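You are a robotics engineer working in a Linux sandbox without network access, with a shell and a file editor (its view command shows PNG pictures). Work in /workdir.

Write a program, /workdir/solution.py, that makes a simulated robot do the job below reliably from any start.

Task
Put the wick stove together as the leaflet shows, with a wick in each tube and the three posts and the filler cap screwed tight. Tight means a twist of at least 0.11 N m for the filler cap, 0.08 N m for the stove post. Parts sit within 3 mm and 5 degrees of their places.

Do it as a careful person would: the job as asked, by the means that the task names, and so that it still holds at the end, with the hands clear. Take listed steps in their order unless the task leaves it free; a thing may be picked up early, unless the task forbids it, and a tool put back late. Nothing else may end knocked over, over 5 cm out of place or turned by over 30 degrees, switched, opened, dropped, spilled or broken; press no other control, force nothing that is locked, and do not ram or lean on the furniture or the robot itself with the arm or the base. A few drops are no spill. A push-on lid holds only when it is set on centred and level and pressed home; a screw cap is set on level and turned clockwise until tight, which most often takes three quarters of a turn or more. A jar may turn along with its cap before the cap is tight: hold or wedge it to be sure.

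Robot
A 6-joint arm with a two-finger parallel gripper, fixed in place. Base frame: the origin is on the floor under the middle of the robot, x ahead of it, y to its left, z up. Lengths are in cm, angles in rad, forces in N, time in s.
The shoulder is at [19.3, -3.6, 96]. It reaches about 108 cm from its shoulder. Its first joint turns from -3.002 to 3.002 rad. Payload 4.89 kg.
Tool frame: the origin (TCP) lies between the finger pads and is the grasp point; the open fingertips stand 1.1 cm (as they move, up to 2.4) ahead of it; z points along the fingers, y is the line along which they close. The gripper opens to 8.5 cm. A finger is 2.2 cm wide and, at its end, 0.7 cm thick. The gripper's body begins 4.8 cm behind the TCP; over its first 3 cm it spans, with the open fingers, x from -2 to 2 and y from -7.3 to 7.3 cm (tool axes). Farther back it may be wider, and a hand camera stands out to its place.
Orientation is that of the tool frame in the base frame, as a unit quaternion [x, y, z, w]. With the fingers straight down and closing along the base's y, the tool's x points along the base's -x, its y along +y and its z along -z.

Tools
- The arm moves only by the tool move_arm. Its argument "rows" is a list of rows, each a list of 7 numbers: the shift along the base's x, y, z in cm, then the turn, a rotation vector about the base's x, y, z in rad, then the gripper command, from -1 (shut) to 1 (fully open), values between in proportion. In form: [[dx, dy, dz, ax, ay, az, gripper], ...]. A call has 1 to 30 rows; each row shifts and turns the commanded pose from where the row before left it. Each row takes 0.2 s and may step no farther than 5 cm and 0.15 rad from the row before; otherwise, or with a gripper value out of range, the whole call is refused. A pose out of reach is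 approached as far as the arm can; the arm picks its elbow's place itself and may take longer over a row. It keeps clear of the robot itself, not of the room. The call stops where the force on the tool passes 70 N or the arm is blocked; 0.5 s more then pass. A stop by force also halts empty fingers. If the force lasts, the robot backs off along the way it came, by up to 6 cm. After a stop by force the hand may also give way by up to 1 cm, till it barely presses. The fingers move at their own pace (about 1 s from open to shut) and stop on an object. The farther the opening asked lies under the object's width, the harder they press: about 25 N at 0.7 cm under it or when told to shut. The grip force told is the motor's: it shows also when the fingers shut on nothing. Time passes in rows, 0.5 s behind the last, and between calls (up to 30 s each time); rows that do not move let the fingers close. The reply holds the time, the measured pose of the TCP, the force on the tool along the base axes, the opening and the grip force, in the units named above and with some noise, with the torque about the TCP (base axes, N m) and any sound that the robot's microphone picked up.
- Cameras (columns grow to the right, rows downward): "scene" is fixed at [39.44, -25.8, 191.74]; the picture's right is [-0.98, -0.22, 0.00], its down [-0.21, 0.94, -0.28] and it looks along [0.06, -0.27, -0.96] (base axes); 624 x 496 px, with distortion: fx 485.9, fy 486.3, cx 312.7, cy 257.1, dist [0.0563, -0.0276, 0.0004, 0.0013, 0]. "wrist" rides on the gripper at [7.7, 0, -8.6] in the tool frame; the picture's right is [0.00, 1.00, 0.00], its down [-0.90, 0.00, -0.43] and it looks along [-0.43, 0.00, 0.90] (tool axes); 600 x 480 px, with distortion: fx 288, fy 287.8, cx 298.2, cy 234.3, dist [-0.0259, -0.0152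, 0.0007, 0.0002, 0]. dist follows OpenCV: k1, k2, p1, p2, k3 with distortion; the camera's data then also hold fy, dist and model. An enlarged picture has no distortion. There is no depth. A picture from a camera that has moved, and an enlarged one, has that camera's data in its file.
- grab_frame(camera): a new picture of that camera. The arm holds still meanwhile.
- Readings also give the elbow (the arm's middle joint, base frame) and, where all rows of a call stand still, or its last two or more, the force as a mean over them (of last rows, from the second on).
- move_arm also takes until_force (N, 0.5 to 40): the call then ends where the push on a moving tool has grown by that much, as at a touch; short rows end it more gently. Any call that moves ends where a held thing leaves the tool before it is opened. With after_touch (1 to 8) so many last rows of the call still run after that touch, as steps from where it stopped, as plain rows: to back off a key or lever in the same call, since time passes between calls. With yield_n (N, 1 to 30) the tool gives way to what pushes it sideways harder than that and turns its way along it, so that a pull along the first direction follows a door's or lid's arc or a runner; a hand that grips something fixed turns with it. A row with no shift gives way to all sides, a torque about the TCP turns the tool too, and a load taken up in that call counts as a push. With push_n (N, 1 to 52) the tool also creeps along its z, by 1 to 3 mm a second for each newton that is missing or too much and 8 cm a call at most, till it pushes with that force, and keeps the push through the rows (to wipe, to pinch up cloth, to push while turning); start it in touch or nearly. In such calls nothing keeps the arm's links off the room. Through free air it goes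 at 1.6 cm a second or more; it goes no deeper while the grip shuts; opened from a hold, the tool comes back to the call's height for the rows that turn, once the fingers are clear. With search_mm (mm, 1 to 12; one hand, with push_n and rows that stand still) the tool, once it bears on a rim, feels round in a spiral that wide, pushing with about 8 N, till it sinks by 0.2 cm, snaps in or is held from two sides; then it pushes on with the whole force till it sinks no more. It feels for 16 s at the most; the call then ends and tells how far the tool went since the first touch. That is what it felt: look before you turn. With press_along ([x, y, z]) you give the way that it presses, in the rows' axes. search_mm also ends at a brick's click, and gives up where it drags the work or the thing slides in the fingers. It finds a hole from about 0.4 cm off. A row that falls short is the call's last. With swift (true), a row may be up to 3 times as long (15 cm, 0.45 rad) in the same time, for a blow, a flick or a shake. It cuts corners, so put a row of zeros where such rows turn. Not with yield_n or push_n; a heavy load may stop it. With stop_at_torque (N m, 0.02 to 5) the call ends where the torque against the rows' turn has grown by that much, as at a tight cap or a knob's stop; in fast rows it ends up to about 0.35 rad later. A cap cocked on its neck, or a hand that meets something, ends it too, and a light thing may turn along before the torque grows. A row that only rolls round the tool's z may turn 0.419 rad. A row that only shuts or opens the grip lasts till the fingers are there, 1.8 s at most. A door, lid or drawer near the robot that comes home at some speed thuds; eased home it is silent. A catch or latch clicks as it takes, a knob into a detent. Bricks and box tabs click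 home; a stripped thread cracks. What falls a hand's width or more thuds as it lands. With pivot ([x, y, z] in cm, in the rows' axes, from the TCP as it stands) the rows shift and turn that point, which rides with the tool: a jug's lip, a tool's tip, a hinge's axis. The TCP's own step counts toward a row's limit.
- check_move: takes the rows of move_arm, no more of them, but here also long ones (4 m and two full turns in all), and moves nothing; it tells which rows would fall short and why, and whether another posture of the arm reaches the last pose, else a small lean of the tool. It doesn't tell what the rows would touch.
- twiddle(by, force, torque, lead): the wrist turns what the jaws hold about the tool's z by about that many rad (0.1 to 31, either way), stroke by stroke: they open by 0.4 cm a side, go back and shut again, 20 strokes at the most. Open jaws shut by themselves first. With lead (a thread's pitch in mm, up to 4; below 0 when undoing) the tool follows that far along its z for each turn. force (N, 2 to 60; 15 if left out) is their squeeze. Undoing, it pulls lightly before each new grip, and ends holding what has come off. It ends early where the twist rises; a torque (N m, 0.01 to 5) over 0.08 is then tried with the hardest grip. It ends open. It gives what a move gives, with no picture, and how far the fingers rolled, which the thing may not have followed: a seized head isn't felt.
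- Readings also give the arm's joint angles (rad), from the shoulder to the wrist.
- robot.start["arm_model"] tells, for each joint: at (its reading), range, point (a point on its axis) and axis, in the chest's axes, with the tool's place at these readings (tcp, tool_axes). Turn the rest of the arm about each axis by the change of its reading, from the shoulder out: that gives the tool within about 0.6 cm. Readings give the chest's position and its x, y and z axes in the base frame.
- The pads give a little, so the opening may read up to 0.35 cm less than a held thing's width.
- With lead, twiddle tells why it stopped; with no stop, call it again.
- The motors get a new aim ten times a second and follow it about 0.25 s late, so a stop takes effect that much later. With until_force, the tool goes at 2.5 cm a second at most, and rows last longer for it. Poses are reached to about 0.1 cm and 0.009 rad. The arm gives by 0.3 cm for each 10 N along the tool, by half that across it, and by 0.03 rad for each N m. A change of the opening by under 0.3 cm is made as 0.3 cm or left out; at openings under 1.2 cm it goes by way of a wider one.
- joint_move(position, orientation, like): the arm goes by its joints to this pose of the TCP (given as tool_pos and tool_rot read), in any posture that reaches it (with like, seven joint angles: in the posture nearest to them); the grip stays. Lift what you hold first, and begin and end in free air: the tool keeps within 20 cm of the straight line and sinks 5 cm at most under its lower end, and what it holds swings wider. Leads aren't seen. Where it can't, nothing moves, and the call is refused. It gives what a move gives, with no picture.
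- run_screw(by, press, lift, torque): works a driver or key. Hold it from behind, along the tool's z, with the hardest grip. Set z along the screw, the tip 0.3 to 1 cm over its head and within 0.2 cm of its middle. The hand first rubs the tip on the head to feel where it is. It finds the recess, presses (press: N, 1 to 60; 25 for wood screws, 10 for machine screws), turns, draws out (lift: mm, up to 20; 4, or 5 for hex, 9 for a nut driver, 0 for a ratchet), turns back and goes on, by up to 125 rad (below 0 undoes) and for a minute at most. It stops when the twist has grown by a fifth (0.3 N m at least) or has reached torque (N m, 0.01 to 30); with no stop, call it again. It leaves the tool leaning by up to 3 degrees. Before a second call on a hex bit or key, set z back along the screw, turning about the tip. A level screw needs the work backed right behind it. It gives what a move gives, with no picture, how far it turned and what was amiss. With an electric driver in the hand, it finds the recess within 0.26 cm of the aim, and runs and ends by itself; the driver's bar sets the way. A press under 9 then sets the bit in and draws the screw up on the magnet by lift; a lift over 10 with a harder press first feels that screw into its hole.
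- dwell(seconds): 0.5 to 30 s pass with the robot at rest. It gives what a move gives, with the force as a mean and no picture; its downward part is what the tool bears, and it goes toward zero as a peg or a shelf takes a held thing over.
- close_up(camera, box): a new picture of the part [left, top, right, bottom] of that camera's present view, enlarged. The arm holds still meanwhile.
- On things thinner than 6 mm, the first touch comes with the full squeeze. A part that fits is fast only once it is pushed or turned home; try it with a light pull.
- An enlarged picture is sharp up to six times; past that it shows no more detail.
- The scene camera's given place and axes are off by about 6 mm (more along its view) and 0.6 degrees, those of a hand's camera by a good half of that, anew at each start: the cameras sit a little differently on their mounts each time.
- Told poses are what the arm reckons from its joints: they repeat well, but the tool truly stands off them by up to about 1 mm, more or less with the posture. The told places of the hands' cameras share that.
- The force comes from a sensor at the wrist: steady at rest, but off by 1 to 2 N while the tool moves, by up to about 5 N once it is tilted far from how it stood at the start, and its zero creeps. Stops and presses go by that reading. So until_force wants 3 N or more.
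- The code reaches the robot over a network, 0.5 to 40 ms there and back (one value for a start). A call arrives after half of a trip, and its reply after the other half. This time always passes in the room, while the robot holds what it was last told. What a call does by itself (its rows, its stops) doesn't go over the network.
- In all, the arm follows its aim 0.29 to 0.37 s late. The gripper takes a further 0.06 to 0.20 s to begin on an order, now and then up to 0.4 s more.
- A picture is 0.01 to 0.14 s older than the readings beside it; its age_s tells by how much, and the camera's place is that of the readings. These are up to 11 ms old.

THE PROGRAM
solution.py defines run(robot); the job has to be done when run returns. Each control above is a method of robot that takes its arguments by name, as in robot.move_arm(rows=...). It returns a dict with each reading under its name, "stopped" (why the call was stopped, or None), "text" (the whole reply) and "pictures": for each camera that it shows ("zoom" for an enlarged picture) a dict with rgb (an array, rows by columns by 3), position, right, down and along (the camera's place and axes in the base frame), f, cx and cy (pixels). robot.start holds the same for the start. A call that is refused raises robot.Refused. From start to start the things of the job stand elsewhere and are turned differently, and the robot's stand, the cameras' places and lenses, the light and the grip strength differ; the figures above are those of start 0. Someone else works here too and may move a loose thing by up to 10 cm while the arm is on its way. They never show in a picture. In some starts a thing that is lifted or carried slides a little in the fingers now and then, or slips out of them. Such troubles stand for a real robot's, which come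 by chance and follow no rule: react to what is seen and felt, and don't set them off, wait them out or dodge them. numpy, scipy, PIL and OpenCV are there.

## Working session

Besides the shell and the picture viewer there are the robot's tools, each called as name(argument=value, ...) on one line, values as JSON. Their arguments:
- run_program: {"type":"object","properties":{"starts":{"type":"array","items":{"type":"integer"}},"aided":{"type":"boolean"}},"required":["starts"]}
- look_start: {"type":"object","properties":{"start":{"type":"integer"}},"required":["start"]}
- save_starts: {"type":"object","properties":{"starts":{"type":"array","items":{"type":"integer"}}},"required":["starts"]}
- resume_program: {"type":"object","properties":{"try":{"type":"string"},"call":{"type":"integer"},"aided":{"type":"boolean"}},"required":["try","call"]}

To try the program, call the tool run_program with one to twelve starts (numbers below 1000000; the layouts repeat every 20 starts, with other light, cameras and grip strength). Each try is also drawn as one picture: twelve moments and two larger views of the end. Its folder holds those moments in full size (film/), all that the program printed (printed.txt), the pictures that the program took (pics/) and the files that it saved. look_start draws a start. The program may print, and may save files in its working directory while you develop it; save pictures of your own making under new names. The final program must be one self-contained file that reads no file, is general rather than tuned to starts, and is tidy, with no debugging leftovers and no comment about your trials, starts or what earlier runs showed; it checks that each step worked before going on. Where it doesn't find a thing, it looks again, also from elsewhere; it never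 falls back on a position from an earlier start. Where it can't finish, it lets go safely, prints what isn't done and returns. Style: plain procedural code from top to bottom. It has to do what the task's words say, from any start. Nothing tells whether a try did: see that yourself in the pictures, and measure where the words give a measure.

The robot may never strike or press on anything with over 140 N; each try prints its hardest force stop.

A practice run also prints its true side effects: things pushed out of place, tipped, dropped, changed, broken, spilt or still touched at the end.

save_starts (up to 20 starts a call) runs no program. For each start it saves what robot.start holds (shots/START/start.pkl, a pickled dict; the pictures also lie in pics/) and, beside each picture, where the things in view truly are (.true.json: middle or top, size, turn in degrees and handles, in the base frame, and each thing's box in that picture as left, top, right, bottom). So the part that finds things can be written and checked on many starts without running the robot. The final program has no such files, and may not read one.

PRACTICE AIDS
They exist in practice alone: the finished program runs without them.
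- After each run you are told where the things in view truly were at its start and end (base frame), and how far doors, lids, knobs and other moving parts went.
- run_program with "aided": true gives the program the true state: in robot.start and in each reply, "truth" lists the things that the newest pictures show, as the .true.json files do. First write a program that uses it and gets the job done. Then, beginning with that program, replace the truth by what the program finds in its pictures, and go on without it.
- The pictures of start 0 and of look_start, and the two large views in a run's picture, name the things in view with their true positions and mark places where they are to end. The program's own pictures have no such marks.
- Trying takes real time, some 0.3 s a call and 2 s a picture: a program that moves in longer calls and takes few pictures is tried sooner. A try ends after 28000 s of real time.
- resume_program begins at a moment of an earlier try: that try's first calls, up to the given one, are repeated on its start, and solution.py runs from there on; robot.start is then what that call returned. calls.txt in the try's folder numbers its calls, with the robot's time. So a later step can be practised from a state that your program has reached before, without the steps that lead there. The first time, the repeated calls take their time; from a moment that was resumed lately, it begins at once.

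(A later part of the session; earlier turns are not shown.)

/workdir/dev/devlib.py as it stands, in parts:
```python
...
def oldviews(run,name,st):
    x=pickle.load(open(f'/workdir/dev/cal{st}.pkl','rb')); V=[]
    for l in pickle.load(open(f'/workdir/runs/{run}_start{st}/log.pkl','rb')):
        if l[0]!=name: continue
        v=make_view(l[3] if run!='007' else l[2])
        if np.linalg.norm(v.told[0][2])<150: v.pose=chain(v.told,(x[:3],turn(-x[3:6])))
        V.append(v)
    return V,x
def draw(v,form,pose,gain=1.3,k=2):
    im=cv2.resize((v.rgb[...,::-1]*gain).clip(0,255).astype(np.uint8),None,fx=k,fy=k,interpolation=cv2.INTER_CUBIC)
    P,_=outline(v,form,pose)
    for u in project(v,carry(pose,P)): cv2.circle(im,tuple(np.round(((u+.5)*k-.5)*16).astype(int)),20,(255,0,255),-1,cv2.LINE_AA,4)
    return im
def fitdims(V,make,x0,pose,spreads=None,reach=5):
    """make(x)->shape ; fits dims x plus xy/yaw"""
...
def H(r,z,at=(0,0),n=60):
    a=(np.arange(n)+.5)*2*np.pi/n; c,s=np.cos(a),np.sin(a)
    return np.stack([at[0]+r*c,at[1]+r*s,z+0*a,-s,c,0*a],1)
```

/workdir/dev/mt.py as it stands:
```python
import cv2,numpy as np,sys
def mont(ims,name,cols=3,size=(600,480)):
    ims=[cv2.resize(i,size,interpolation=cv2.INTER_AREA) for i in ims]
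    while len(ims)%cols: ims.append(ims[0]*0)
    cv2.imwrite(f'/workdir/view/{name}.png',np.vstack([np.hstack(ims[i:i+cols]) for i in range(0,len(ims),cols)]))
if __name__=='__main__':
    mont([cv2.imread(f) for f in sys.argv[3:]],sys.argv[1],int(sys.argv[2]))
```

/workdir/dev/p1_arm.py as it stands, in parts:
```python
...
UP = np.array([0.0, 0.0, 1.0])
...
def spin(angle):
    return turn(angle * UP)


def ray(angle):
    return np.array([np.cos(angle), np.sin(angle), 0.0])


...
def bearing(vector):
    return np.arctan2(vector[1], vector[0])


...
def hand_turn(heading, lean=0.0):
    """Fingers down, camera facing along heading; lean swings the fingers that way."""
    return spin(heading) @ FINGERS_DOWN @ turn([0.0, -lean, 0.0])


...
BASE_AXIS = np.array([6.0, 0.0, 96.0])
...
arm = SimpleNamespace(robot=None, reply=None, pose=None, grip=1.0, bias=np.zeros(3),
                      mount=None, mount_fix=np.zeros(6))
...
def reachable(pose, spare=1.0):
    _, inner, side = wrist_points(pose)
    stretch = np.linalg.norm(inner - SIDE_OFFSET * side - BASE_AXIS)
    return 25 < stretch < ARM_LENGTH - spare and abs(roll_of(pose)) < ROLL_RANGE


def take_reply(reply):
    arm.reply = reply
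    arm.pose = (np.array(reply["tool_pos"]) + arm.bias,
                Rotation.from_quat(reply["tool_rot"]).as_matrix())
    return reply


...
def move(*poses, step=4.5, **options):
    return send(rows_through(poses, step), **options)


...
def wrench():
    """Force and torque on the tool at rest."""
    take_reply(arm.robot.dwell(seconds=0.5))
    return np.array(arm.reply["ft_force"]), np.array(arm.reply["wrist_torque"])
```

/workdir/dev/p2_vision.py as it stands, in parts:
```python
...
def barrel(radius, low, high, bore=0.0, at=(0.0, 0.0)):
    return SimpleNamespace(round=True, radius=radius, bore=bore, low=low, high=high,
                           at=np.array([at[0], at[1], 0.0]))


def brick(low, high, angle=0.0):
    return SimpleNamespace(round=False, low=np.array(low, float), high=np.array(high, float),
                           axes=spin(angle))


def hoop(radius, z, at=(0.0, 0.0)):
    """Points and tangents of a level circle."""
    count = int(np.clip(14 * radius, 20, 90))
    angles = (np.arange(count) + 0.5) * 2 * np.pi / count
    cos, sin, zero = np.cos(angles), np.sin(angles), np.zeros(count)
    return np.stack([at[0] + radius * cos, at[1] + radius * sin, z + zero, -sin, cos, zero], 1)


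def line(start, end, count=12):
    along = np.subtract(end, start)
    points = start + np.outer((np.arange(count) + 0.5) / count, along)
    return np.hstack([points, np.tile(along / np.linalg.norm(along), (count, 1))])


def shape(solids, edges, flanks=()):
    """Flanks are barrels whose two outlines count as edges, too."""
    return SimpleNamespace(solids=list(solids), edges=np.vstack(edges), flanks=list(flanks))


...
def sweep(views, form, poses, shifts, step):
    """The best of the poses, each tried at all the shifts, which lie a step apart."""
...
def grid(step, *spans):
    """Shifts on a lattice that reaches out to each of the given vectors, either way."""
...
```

```bash
cd /workdir/dev; cat > t6.py <<'E'
from devlib import *
V,x=oldviews('008','plate',14); ZT=x[8]-9.2; ims=[]
def go(name,make,x0,c,yaws=[0],reach=4,gain=1.6,show=1,src=None,z=0):
    V,_=oldviews('008',src or name,14); pose=(np.r_[c,ZT+z],np.eye(3))
    pose=sweep(V,make(np.array(x0,float)),[(pose[0],spin(a)) for a in yaws],grid(.04,[.24,0,0],[0,.24,0]),.04)
    d=x0
    for i in range(2): d,pose,q=fitdims(V,make,d,pose,reach=reach)
    print(name,len(V),d,pose[0],np.degrees(bearing(pose[1][:,0])).round(1),round(q,2))
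    if show is not None: ims.append(draw(V[show],make(d),pose,gain))
    return d,pose
def plate(d):
    ro,zr,ri,r2o,r2i,z2,zf,rh0,rh1,zh,rk,zk,rhole,rp,zh0,rb=d
    holes=[rp*ray(k*np.pi/4) for k in range(8)]
    return shape([barrel(ro,0,zr,ri),barrel(r2o,0,z2,r2i),barrel(ro,0,zf),barrel(rh1,0,zh),barrel(1.2,0,zk)],[H(ro,zr),H(ri,zr),H(rb,0),H(r2o,z2),H(r2i,z2),H(r2o,zf),H(r2i,zf),H(ri,zf),H(rh1,zh),H(rh0,zh0),H(rk,zk)]+[H(rhole,zf,h,20) for h in holes])
go('plate',plate,[6.05,1.0,5.88,4.88,4.72,.8,.4,2.62,2.4,1.1,1.1,2.7,.66,3.7,.8,6.0],[61.56,-40.25],np.arange(0,.78,.02))
def can(d): return shape([barrel(d[0],0,d[2],d[1])],[H(d[0],d[2]),H(d[1],d[2]),H(d[3],0),H(d[1],0)])
go('narrow',can,[2.85,2.7,7,2.85],[62.16,-12.25],show=None); go('middle',can,[4.65,4.5,8.8,4.65],[28.96,-68.15],show=None); go('jacket',can,[5.8,5.65,10.6,5.8],[40.36,-78.55],show=None)
go('spreader',lambda d:shape([barrel(d[0],d[2],d[1]),barrel(.9,1,d[4])],[H(d[0],d[1]),H(d[0],d[2]),H(d[3],d[4]),H(.9,d[5])]),[3.2,1,.75,.85,2.85,1.2],[4.96,-73.35],gain=1,show=None)
go('cap',lambda d:shape([barrel(1.47,0,d[2])],[H(d[1],d[2]),H(d[0],0)]),[1.5,1.45,1.45],[11.86,-56.75])
def post(d): return shape([barrel(d[0],0,d[1]),barrel(.27,0,14.3)],[H(d[0],d[1]),H(d[2],d[3],n=20),H(d[4],d[1],n=30)])
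go('post',post,[.75,13.6,.14,14.8,.28],[21.86,-54.65],gain=1,z=.5,reach=8)
def wick(d): return shape([barrel(.37,0,5.25)],[H(d[0],d[1],n=30),H(d[2],d[3],n=30),H(d[4],d[5],n=30)])
go('wick',wick,[.2,5.6,.37,5.25,.45,2.1],[46.76,-24.45],gain=1,src='wicks',z=.5)
mont(ims,'a',2,(900,720))
E
python3 t6.py
```

```text
plate 6 [6.048 0.885 5.842 4.928 4.744 0.789 0.397 2.632 2.399 1.09  1.169 2.719 0.624 3.7   0.791 6.   ] [ 61.6   -40.26   72.906] 37.7 0.89
narrow 6 [2.861 2.689 6.996 2.864] [ 62.136 -12.294  72.906] -0.0 0.95
middle 6 [4.661 4.483 8.801 4.66 ] [ 28.982 -68.148  72.906] 0.0 0.93
jacket 4 [ 5.754  5.587 10.599  5.764] [ 40.315 -78.581  72.906] -0.0 0.89
spreader 6 [3.197 1.092 0.795 0.818 2.862 1.403] [  4.978 -73.365  72.906] -0.0 0.78
cap 6 [1.478 1.472 1.517] [ 11.801 -56.822  72.906] -0.0 0.76
post 6 [ 0.723 13.478  0.119 14.776  0.298] [ 21.902 -54.638  73.406] 0.0 0.64
wick 6 [0.239 5.594 0.38  5.286 0.457 2.083] [ 46.802 -24.499  73.406] -0.0 0.67
```

View /workdir/view/a.png

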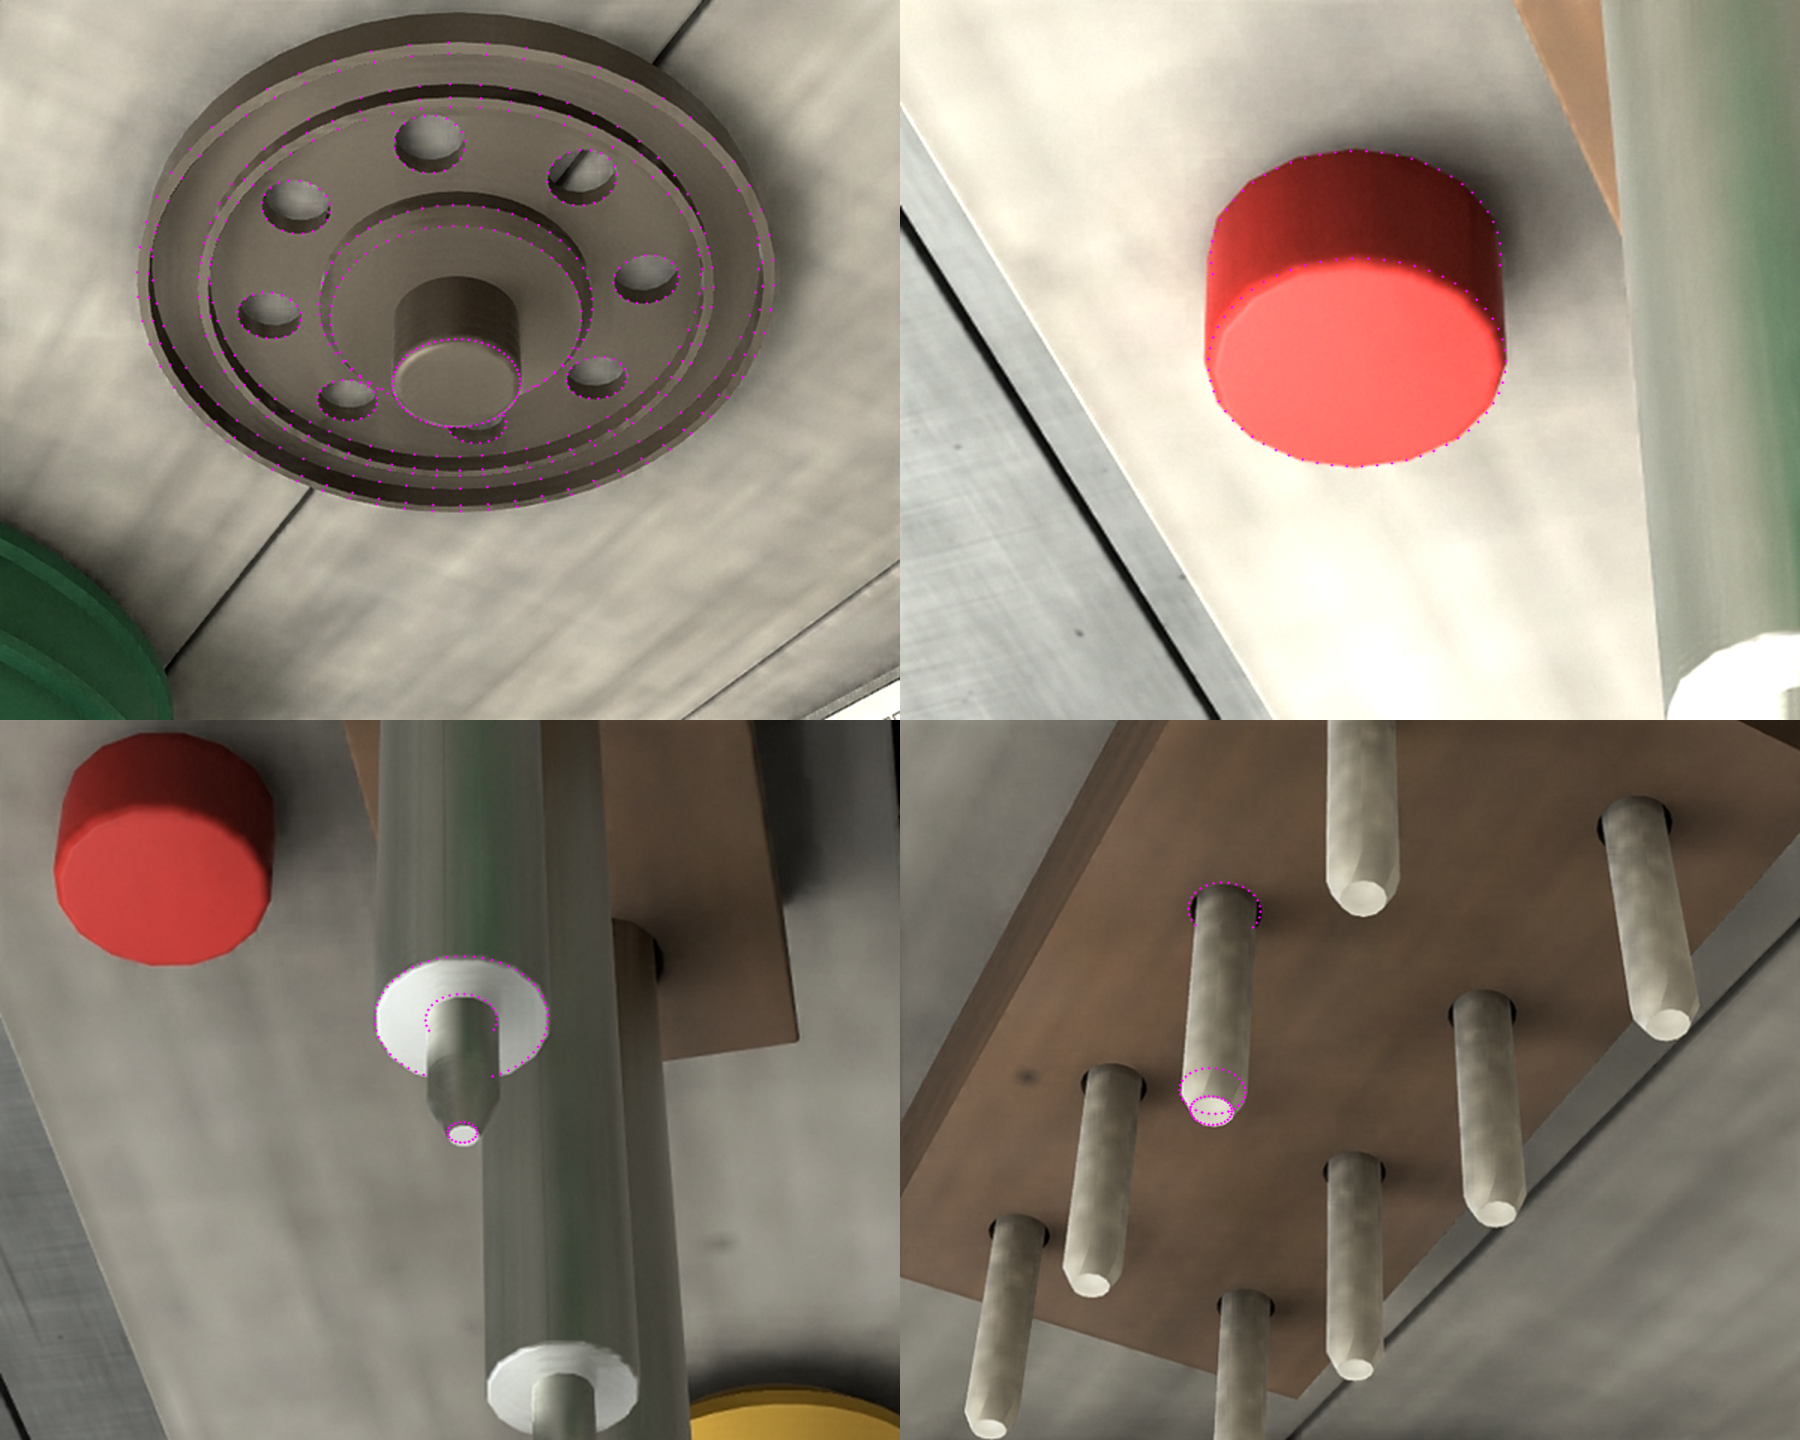

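```bash
cd /workdir/dev
cat > t7.py <<'E'
from devlib import *
ims=[]
def block(holes):
    def make(d):
        a,b,h,r=d; c=np.array([[a,b,h],[-a,b,h],[-a,-b,h],[a,-b,h]])
        return shape([brick((-a,-b,0),(a,b,h))],[line(c[i],c[(i+1)%4],30) for i in range(4)]+[line(c[i]*[1,1,0],c[(i+1)%4]*[1,1,0],30) for i in range(4)]+[H(r,h,p,16) for p in holes])
    return make
for run,st,name,c,yaw,x0,holes in (('005',2,'wicks',[64.9,-25.7],-133,[7.1,3.6,2.6,.45],[(x,y) for x in(-5.4,-1.8,1.8,5.4) for y in(-1.9,1.9)]),('008',14,'posts',[18.46,-58.25],-134,[7,2.2,2.8,.85],[(-5,0),(0,0),(5,0)])):
    V,x=oldviews(run,name,st); pose=(np.r_[c,x[8]-9.2],spin(np.radians(yaw))); d=x0
    for r in (16,8,4): d,pose,q=fitdims(V,block(holes),d,pose,reach=r)
    print(d,pose[0],np.degrees(bearing(pose[1][:,0])),q)
E
python3 t7.py
cat > p3_parts.py <<'E'
# ---------------------------------------------------------------- the parts
# Each part has its origin in the middle of its underside.

TUBES = [3.7 * ray(np.pi / 8 + k * np.pi / 4) for k in range(8)]
STUDS = [8.21 * ray(np.pi / 3 + k * 2 * np.pi / 3) for k in range(3)]
NECK = np.array([8.0, 0.0, 0.0])
TANK_TOP, WASHER_TOP, NECK_TOP, STUD_TOP, BOSS_TOP, TUBE_TOP = 6.0, 6.3, 7.4, 7.5, 8.0, 9.2
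PLATE_HOLES = [3.7 * ray(k * np.pi / 4) for k in range(8)]
PLATE_FLOOR = 0.4
FINS = [k * 2 * np.pi / 3 for k in range(3)]
SHOULDER = 13.5
BLOCK_FLOOR = 0.5


def tank_shape():
    solids = [barrel(9.9, 0, 5.7), barrel(2.39, 6, BOSS_TOP), barrel(1.05, 6, NECK_TOP, 0.76, NECK)]
    edges = [hoop(9.97, 5.68), hoop(2.39, 7.96), hoop(1.6, WASHER_TOP, NECK),
             hoop(1.05, NECK_TOP, NECK), hoop(0.76, NECK_TOP, NECK)]
    for at in TUBES:
        solids.append(barrel(0.565, 6, TUBE_TOP, 0.395, at))
        edges += [hoop(0.565, TUBE_TOP, at), hoop(0.395, TUBE_TOP, at)]
    for at in STUDS:
        solids.append(barrel(0.27, 6, 7.3, at=at))
        edges.append(hoop(0.9, WASHER_TOP, at))
    return shape(solids, edges)


def plate_shape():
    solids = [barrel(6.05, 0, 0.9, 5.85), barrel(6.05, 0, 0.4), barrel(4.92, 0, 0.8, 4.75),
              barrel(2.62, 0, 0.8), barrel(2.4, 0, 1.1), barrel(1.17, 0, 2.72)]
    circles = [(6.05, 0), (6.05, 0.9), (5.85, 0.9), (5.85, 0.4), (4.92, 0.8), (4.92, 0.4), (4.75, 0.8),
               (4.75, 0.4), (2.62, 0.4), (2.62, 0.8), (2.4, 1.1), (1.17, 2.72)]
    return shape(solids, [hoop(*c) for c in circles] + [hoop(0.63, 0.4, at) for at in PLATE_HOLES])


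def ring_shape():
    solids = [barrel(9.72, 0, 0.35, 6.61)]
    edges = [hoop(radius, z) for radius in (9.72, 6.61) for z in (0, 0.35)]
    for angle in FINS:
        solids.append(brick((4.65, -0.38, 0.35), (9.65, 0.38, 2.35), angle))
        corners = np.array([[4.65, -0.38, 2.35], [9.65, -0.38, 2.35], [9.65, 0.38, 2.35], [4.65, 0.38, 2.35]])
        corners = corners @ spin(angle).T
        edges += [line(corners[k - 1], corners[k], (4, 24)[k % 2]) for k in range(4)]
        edges.append(hoop(0.39, 0.35, 8.21 * ray(angle + np.pi / 3)))
    return shape(solids, edges)


def sleeve_shape(radius, bore, height):
    wall = barrel(radius, 0, height, bore)
    return shape([wall], [hoop(radius, height), hoop(bore, height), hoop(radius, 0), hoop(bore, 0)], [wall])


def cap_shape():
    body = barrel(1.475, 0, 1.52)
    return shape([body], [hoop(1.475, 0), hoop(1.475, 1.52)], [barrel(1.475, 0.2, 1.3)])


def spreader_shape():
    return shape([barrel(3.2, 0.8, 1.1), barrel(0.85, 1.1, 2.85)],
                 [hoop(3.2, 0.8), hoop(3.2, 1.1), hoop(0.9, 1.4), hoop(0.85, 2.85)], [barrel(0.9, 1.5, 2.7)])


def wick_shape():
    body = barrel(0.365, 0.35, 5.25)
    return shape([body, barrel(0.235, 0, 5.6)], [hoop(0.235, 5.6), hoop(0.235, 0), hoop(0.365, 0.35)], [body])


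def post_shape():
    body, pin = barrel(0.735, 0, SHOULDER), barrel(0.3, SHOULDER, 14.3)
    return shape([body, pin], [hoop(0.735, 0), hoop(0.735, SHOULDER), hoop(0.3, SHOULDER), hoop(0.12, 14.8)],
                 [body, pin])


def block_shape(length, width, height, slots, bore):
    corners = np.array([[1, 1, 0], [-1, 1, 0], [-1, -1, 0], [1, -1, 0]]) * (length / 2, width / 2, 0)
    edges = [line(corners[k - 1] + z * UP, corners[k] + z * UP, 30) for k in range(4) for z in (0, height)]
    return shape([brick(corners[2], corners[0] + height * UP)], edges + [hoop(bore, height, at) for at in slots])


def part(name, form, radius, height, period=0.0, marks=(), **more):
    """Period: the turn after which the part looks the same (0 for a round one).

    Marks: what tells it from afar, as (colour or "edge", height, inner radius, outer radius, weight).
    """
    return SimpleNamespace(name=name, form=form, radius=radius, height=height, period=period, marks=marks, **more)


WICK_SLOTS = [np.array([x, y, BLOCK_FLOOR]) for x in (-5.4, -1.8, 1.8, 5.4) for y in (-1.9, 1.9)]
POST_SLOTS = [np.array([x, 0.0, BLOCK_FLOOR]) for x in (-5.0, 0.0, 5.0)]

TANK = part("tank", tank_shape(), 10.2, 9.2, 2 * np.pi,
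            [("green", 5.8, 6.0, 9.5, 1), ("green", 5.8, 12.5, 14, -0.7), ("green", 8, 0, 2, -0.3)])
CAP = part("filler cap", cap_shape(), 1.5, 1.6, 0,
           [("red", 1.2, 0, 1.3, 1), ("red", 1.2, 2.4, 4, -1.5), ("yellow", 1.2, 2.4, 4, -1.5)])
PLATE = part("burner plate", plate_shape(), 6.05, 2.8, np.pi / 4,
             [("edge", 0.6, 5.9, 6.2, 0.7), ("dark", 0.6, 0, 5.6, 0.6), ("dark", 0.6, 7.2, 8.2, -0.5),
              ("green", 0.6, 0, 5.6, -1)])
NARROW = part("narrow chimney", sleeve_shape(2.86, 2.69, 7.0), 2.86, 7.0, 0,
              [("edge", 7, 2.6, 2.95, 0.8), ("dark", 7, 0, 2.5, 0.6), ("dark", 3.5, 5, 6.5, -0.6),
               ("green", 7, 0, 2.5, -1)])
SPREADER = part("flame spreader", spreader_shape(), 3.2, 3.0, 0,
                [("yellow", 1.1, 0, 3.0, 1), ("yellow", 1.1, 4.2, 6, -1.5)])
MIDDLE = part("middle chimney", sleeve_shape(4.66, 4.48, 8.8), 4.66, 8.8, 0,
              [("edge", 8.8, 4.35, 4.8, 1.1), ("dark", 8.8, 0, 4, 0.3), ("green", 8.8, 0, 4, -1)])
JACKET = part("green jacket", sleeve_shape(5.755, 5.59, 10.6), 5.76, 10.6, 0,
              [("edge", 10.6, 5.45, 5.9, 0.8), ("green", 10.6, 4.6, 5.7, 0.7), ("green", 5, 10, 12, -0.7)])
RING = part("pan ring", ring_shape(), 9.72, 2.5, 2 * np.pi / 3,
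            [("dark", 0.3, 7, 9.3, 1), ("dark", 0.3, 0, 4.2, -0.5), ("dark", 0.3, 10.8, 12, -0.5)])
WICK = part("wick", wick_shape(), 0.37, 5.6)
POST = part("post", post_shape(), 0.74, 14.8)
WICK_BLOCK = part("wick block", block_shape(14.2, 7.2, 2.6, WICK_SLOTS, 0.45), 8.0, 6.1, np.pi,
                  [("wood", 2.6, 0, 3.4, 0.6), ("wood", 2.6, 3.4, 5.5, 0.6), ("wood", 2.6, 9, 11, -1.2)],
                  slots=WICK_SLOTS, holds=WICK)
POST_BLOCK = part("post block", block_shape(14.0, 4.4, 2.8, POST_SLOTS, 0.85), 7.3, 15.3, np.pi,
                  [("wood", 2.8, 0, 2.0, 0.7), ("wood", 2.8, 4.5, 6.8, 1.0), ("wood", 2.8, 8.5, 10.5, -2)],
                  slots=POST_SLOTS, holds=POST)
LAID_OUT = [TANK, CAP, PLATE, WICK_BLOCK, NARROW, SPREADER, MIDDLE, JACKET, POST_BLOCK, RING]


E
cat > probe3.py <<'E'
import pickle
def run(robot):
    arm.robot=robot; take_reply(robot.start); log=[]
    T={t['name']:np.array(t['centre']) for t in robot.start['truth']}
    move((np.r_[arm.pose[0][:2],110],arm.pose[1]))
    az=bearing(T['stove tank']-BASE_AXIS)
    for a in (.5,0,-.5):
        p=(np.r_[(BASE_AXIS+66*ray(az+a))[:2],119],hand_turn(az+a,.1)); move(p)
        log.append(('over',0,0,robot.grab_frame(camera='wrist')['pictures']['wrist'])); wrench(); log.append(('truth',arm.reply['truth'],reachable(p),arm.pose[0]-p[0]))
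    pickle.dump(log,open('log.pkl','wb'))
E
cat p1_arm.py probe3.py > ../solution.py
```

```text
[7.301 3.781 2.488 0.382] [ 64.882 -25.781  72.868] -133.0010374532563 0.6232179226069247
[6.988 2.493 2.768 0.874] [ 18.427 -58.242  72.906] -133.67149800092776 0.7483552631578947
```

run_program(starts=[0,1,7,10,15,18], aided=true)

```text
start 0: the program ran to its end; ended at 13 s after 10 calls; force stops 0; side effects: none; picture: runs/009_start0/film.png
truly, at the start (base frame, cm): stove tank middle [46.3, -61.0, 77.6], turned -133.0 degrees; burner plate middle [60.8, -46.9, 74.4], turned -138.0 degrees; stiff wick middle [56.3, -29.4, 76.3], turned -142.0 degrees; stiff wick middle [53.4, -31.6, 76.3], turned -142.0 degrees; stiff wick middle [50.6, -33.8, 76.3], turned -142.0 degrees; stiff wick middle [47.7, -36.0, 76.3], turned -142.0 degrees; stiff wick middle [58.6, -32.4, 76.3], turned -142.0 degrees; stiff wick middle [55.8, -34.6, 76.3], turned -142.0 degrees; stiff wick middle [52.9, -36.8, 76.3], turned -142.0 degrees; stiff wick middle [50.1, -39.0, 76.3], turned -142.0 degrees; narrow chimney middle [64.5, -25.6, 76.5], turned -162.0 degrees; middle chimney middle [31.8, -73.2, 77.4], turned -134.0 degrees; green jacket middle [29.6, -96.9, 78.3], turned -94.0 degrees; flame spreader middle [8.0, -85.4, 74.5], turned -5.0 degrees; pan ring middle [78.1, -38.5, 74.2], turned -115.0 degrees; filler cap middle [54.2, -84.0, 73.8], turned -68.0 degrees
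truly, at the end (base frame, cm): stove tank middle [46.3, -61.0, 77.6], turned -133.0 degrees; burner plate middle [60.8, -46.9, 74.4], turned -138.0 degrees; stiff wick middle [50.1, -39.0, 76.3], turned -142.0 degrees; narrow chimney middle [64.5, -25.6, 76.5], turned -162.0 degrees; middle chimney middle [31.8, -73.2, 77.4], turned -134.0 degrees; green jacket middle [29.6, -96.9, 78.3], turned -94.0 degrees; flame spreader middle [8.0, -85.4, 74.5], turned -5.0 degrees; pan ring middle [78.1, -38.5, 74.2], turned -115.0 degrees; filler cap middle [54.2, -84.0, 73.8], turned -68.0 degrees; stove post middle [21.2, -65.4, 80.9], turned -129.0 degrees; stove post middle [18.0, -69.3, 80.9], turned -129.0 degrees; stove post middle [14.9, -73.2, 80.9], turned -129.0 degrees

start 1: the program ran to its end; ended at 12 s after 10 calls; force stops 0; side effects: none; picture: runs/009_start1/film.png
truly, at the start (base frame, cm): stove tank middle [58.4, -54.0, 77.6], turned -136.0 degrees; burner plate middle [76.8, -42.1, 74.4], turned -136.0 degrees; stiff wick middle [69.4, -26.6, 76.3], turned -132.0 degrees; stiff wick middle [67.0, -29.3, 76.3], turned -132.0 degrees; stiff wick middle [64.6, -32.0, 76.3], turned -132.0 degrees; stiff wick middle [62.1, -34.6, 76.3], turned -132.0 degrees; stiff wick middle [72.2, -29.2, 76.3], turned -132.0 degrees; stiff wick middle [69.8, -31.8, 76.3], turned -132.0 degrees; stiff wick middle [67.4, -34.5, 76.3], turned -132.0 degrees; stiff wick middle [65.0, -37.2, 76.3], turned -132.0 degrees; narrow chimney middle [77.5, -18.1, 76.5], turned 171.0 degrees; middle chimney middle [48.9, -71.6, 77.4], turned -141.0 degrees; green jacket middle [71.0, -81.5, 78.3], turned 85.0 degrees; flame spreader middle [26.6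, -76.0, 74.5], turned -77.0 degrees; pan ring middle [93.0, -30.3, 74.2], turned -119.0 degrees; filler cap middle [34.3, -55.9, 73.8], turned 76.0 degrees
truly, at the end (base frame, cm): stove tank middle [58.4, -54.0, 77.6], turned -136.0 degrees; burner plate middle [76.8, -42.1, 74.4], turned -136.0 degrees; stiff wick middle [69.4, -26.6, 76.3], turned -132.0 degrees; stiff wick middle [67.0, -29.3, 76.3], turned -132.0 degrees; stiff wick middle [64.6, -32.0, 76.3], turned -132.0 degrees; stiff wick middle [62.1, -34.6, 76.3], turned -132.0 degrees; stiff wick middle [72.2, -29.2, 76.3], turned -132.0 degrees; stiff wick middle [69.8, -31.8, 76.3], turned -132.0 degrees; stiff wick middle [67.4, -34.5, 76.3], turned -132.0 degrees; stiff wick middle [65.0, -37.2, 76.3], turned -132.0 degrees; narrow chimney middle [77.5, -18.1, 76.5], turned 171.0 degrees; middle chimney middle [48.9, -71.6, 77.4], turned -141.0 degrees; green jacket middle [71.0, -81.5, 78.3], turned 85.0 degrees; flame spreader middle [26.6, -76.0, 74.5], turned -77.0 degrees; pan ring middle [93.0, -30.3, 74.2], turned -119.0 degrees; filler cap middle [34.3, -55.9, 73.8], turned 76.0 degrees

start 7: the program ran to its end; ended at 12 s after 10 calls; force stops 0; side effects: none; picture: runs/009_start7/film.png
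truly, at the start (base frame, cm): stove tank middle [59.9, -54.4, 77.6], turned -137.0 degrees; burner plate middle [80.8, -46.0, 74.4], turned -125.0 degrees; stiff wick middle [71.0, -22.9, 76.3], turned -137.0 degrees; stiff wick middle [68.3, -25.3, 76.3], turned -137.0 degrees; stiff wick middle [65.7, -27.8, 76.3], turned -137.0 degrees; stiff wick middle [63.1, -30.2, 76.3], turned -137.0 degrees; stiff wick middle [73.6, -25.7, 76.3], turned -137.0 degrees; stiff wick middle [70.9, -28.1, 76.3], turned -137.0 degrees; stiff wick middle [68.3, -30.6, 76.3], turned -137.0 degrees; stiff wick middle [65.6, -33.0, 76.3], turned -137.0 degrees; narrow chimney middle [79.7, -13.4, 76.5], turned 50.0 degrees; middle chimney middle [49.8, -72.5, 77.4], turned -107.0 degrees; green jacket middle [36.0, -82.8, 78.3], turned -50.0 degrees; flame spreader middle [22.3, -76.3, 74.5], turned 117.0 degrees; pan ring middle [94.6, -28.0, 74.2], turned -28.0 degrees; filler cap middle [70.5, -71.8, 73.8], turned -58.0 degrees
truly, at the end (base frame, cm): stove tank middle [59.9, -54.4, 77.6], turned -137.0 degrees; burner plate middle [80.8, -46.0, 74.4], turned -125.0 degrees; stiff wick middle [71.0, -22.9, 76.3], turned -137.0 degrees; stiff wick middle [68.3, -25.3, 76.3], turned -137.0 degrees; stiff wick middle [65.7, -27.8, 76.3], turned -137.0 degrees; stiff wick middle [63.1, -30.2, 76.3], turned -137.0 degrees; stiff wick middle [73.6, -25.7, 76.3], turned -137.0 degrees; stiff wick middle [70.9, -28.1, 76.3], turned -137.0 degrees; stiff wick middle [68.3, -30.6, 76.3], turned -137.0 degrees; stiff wick middle [65.6, -33.0, 76.3], turned -137.0 degrees; narrow chimney middle [79.7, -13.4, 76.5], turned 50.0 degrees; middle chimney middle [49.8, -72.5, 77.4],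 turned -107.0 degrees; green jacket middle [36.0, -82.8, 78.3], turned -50.0 degrees; flame spreader middle [22.3, -76.3, 74.5], turned 117.0 degrees; pan ring middle [94.6, -28.0, 74.2], turned -28.0 degrees; filler cap middle [70.5, -71.8, 73.8], turned -58.0 degrees

start 10: the program ran to its end; ended at 13 s after 10 calls; force stops 0; side effects: none; picture: runs/009_start10/film.png
truly, at the start (base frame, cm): stove tank middle [52.7, -55.0, 77.6], turned -128.0 degrees; burner plate middle [69.7, -42.7, 74.4], turned -149.0 degrees; stiff wick middle [60.9, -25.3, 76.3], turned -130.0 degrees; stiff wick middle [58.6, -28.1, 76.3], turned -130.0 degrees; stiff wick middle [56.2, -30.8, 76.3], turned -130.0 degrees; stiff wick middle [53.9, -33.6, 76.3], turned -130.0 degrees; stiff wick middle [63.8, -27.8, 76.3], turned -130.0 degrees; stiff wick middle [61.5, -30.5, 76.3], turned -130.0 degrees; stiff wick middle [59.1, -33.3, 76.3], turned -130.0 degrees; stiff wick middle [56.8, -36.0, 76.3], turned -130.0 degrees; narrow chimney middle [73.7, -15.5, 76.5], turned 95.0 degrees; middle chimney middle [51.6, -83.2, 77.4], turned -155.0 degrees; green jacket middle [25.6, -89.1, 78.3], turned -50.0 degrees; flame spreader middle [14.5, -75.8, 74.5], turned 137.0 degrees; pan ring middle [86.2, -30.8, 74.2], turned -119.0 degrees; filler cap middle [48.4, -72.2, 73.8], turned -9.0 degrees
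truly, at the end (base frame, cm): stove tank middle [52.7, -55.0, 77.6], turned -128.0 degrees; burner plate middle [69.7, -42.7, 74.4], turned -149.0 degrees; stiff wick middle [60.9, -25.3, 76.3], turned -130.0 degrees; stiff wick middle [58.6, -28.1, 76.3], turned -130.0 degrees; stiff wick middle [53.9, -33.6, 76.3], turned -130.0 degrees; stiff wick middle [63.8, -27.8, 76.3], turned -130.0 degrees; stiff wick middle [61.5, -30.5, 76.3], turned -130.0 degrees; stiff wick middle [59.1, -33.3, 76.3], turned -130.0 degrees; stiff wick middle [56.8, -36.0, 76.3], turned -130.0 degrees; narrow chimney middle [73.7, -15.5, 76.5], turned 95.0 degrees; middle chimney middle [51.6, -83.2, 77.4], turned -155.0 degrees; green jacket middle [25.6, -89.1, 78.3], turned -50.0 degrees; flame spreader middle [14.5, -75.8, 74.5], turned 137.0 degrees; pan ring middle [86.2, -30.8, 74.2], turned -119.0 degrees; filler cap middle [48.4, -72.2, 73.8], turned -9.0 degrees; stove post middle [31.0, -64.2, 80.9], turned -135.0 degrees

start 15: the program ran to its end; ended at 12 s after 10 calls; force stops 0; side effects: none; picture: runs/009_start15/film.png
truly, at the start (base frame, cm): stove tank middle [51.0, -59.8, 77.6], turned -143.0 degrees; burner plate middle [69.8, -49.7, 74.4], turned -122.0 degrees; stiff wick middle [63.7, -32.3, 76.3], turned -138.0 degrees; stiff wick middle [61.0, -34.7, 76.3], turned -138.0 degrees; stiff wick middle [58.3, -37.1, 76.3], turned -138.0 degrees; stiff wick middle [55.6, -39.4, 76.3], turned -138.0 degrees; stiff wick middle [66.3, -35.1, 76.3], turned -138.0 degrees; stiff wick middle [63.6, -37.5, 76.3], turned -138.0 degrees; stiff wick middle [60.9, -39.9, 76.3], turned -138.0 degrees; stiff wick middle [58.2, -42.3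, 76.3], turned -138.0 degrees; narrow chimney middle [70.1, -27.2, 76.5], turned -127.0 degrees; middle chimney middle [43.8, -84.6, 77.4], turned -78.0 degrees; green jacket middle [31.6, -100.5, 78.3], turned -175.0 degrees; flame spreader middle [11.9, -85.1, 74.5], turned 96.0 degrees; pan ring middle [86.1, -37.3, 74.2], turned -119.0 degrees; filler cap middle [43.4, -45.8, 73.8], turned 11.0 degrees
truly, at the end (base frame, cm): stove tank middle [51.0, -59.8, 77.6], turned -143.0 degrees; burner plate middle [69.8, -49.7, 74.4], turned -122.0 degrees; stiff wick middle [63.7, -32.3, 76.3], turned -138.0 degrees; stiff wick middle [61.0, -34.7, 76.3], turned -138.0 degrees; stiff wick middle [58.3, -37.1, 76.3], turned -138.0 degrees; stiff wick middle [55.6, -39.4, 76.3], turned -138.0 degrees; stiff wick middle [66.3, -35.1, 76.3], turned -138.0 degrees; stiff wick middle [63.6, -37.5, 76.3], turned -138.0 degrees; stiff wick middle [60.9, -39.9, 76.3], turned -138.0 degrees; stiff wick middle [58.2, -42.3, 76.3], turned -138.0 degrees; narrow chimney middle [70.1, -27.2, 76.5], turned -127.0 degrees; middle chimney middle [43.8, -84.6, 77.4], turned -78.0 degrees; green jacket middle [31.6, -100.5, 78.3], turned -175.0 degrees; flame spreader middle [11.9, -85.1, 74.5], turned 96.0 degrees; pan ring middle [86.1, -37.3, 74.2], turned -119.0 degrees; filler cap middle [43.4, -45.8, 73.8], turned 11.0 degrees

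start 18: the program ran to its end; ended at 10 s after 10 calls; force stops 0; side effects: none; picture: runs/009_start18/film.png
truly, at the start (base frame, cm): stove tank middle [57.9, -58.6, 77.6], turned -132.0 degrees; burner plate middle [82.8, -52.3, 74.4], turned -137.0 degrees; stiff wick middle [67.9, -30.7, 76.3], turned -126.0 degrees; stiff wick middle [65.8, -33.6, 76.3], turned -126.0 degrees; stiff wick middle [63.7, -36.5, 76.3], turned -126.0 degrees; stiff wick middle [61.6, -39.5, 76.3], turned -126.0 degrees; stiff wick middle [71.0, -32.9, 76.3], turned -126.0 degrees; stiff wick middle [68.9, -35.8, 76.3], turned -126.0 degrees; stiff wick middle [66.8, -38.8, 76.3], turned -126.0 degrees; stiff wick middle [64.7, -41.7, 76.3], turned -126.0 degrees; narrow chimney middle [73.8, -24.8, 76.5], turned 67.0 degrees; middle chimney middle [46.4, -81.2, 77.4], turned -33.0 degrees; green jacket middle [33.4, -95.4, 78.3], turned -169.0 degrees; flame spreader middle [15.7, -84.5, 74.5], turned -157.0 degrees; pan ring middle [92.3, -30.8, 74.2], turned -135.0 degrees; filler cap middle [33.3, -63.0, 73.8], turned 96.0 degrees
truly, at the end (base frame, cm): stove tank middle [57.9, -58.6, 77.6], turned -132.0 degrees; burner plate middle [82.8, -52.3, 74.4], turned -137.0 degrees; stiff wick middle [67.9, -30.7, 76.3], turned -126.0 degrees; stiff wick middle [65.8, -33.6, 76.3], turned -126.0 degrees; stiff wick middle [63.7, -36.5, 76.3], turned -126.0 degrees; stiff wick middle [61.6, -39.5, 76.3], turned -126.0 degrees; stiff wick middle [71.0, -32.9, 76.3], turned -126.0 degrees; stiff wick middle [68.9, -35.8, 76.3], turned -126.0 degrees; stiff wick middle [66.8, -38.8, 76.3], turned -126.0 degrees; stiff wick middle [64.7, -41.7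, 76.3], turned -126.0 degrees; narrow chimney middle [73.8, -24.8, 76.5], turned 67.0 degrees; middle chimney middle [46.4, -81.2, 77.4], turned -33.0 degrees; green jacket middle [33.4, -95.4, 78.3], turned -169.0 degrees; flame spreader middle [15.7, -84.5, 74.5], turned -157.0 degrees; pan ring middle [92.3, -30.8, 74.2], turned -135.0 degrees; filler cap middle [33.3, -63.0, 73.8], turned 96.0 degrees
```

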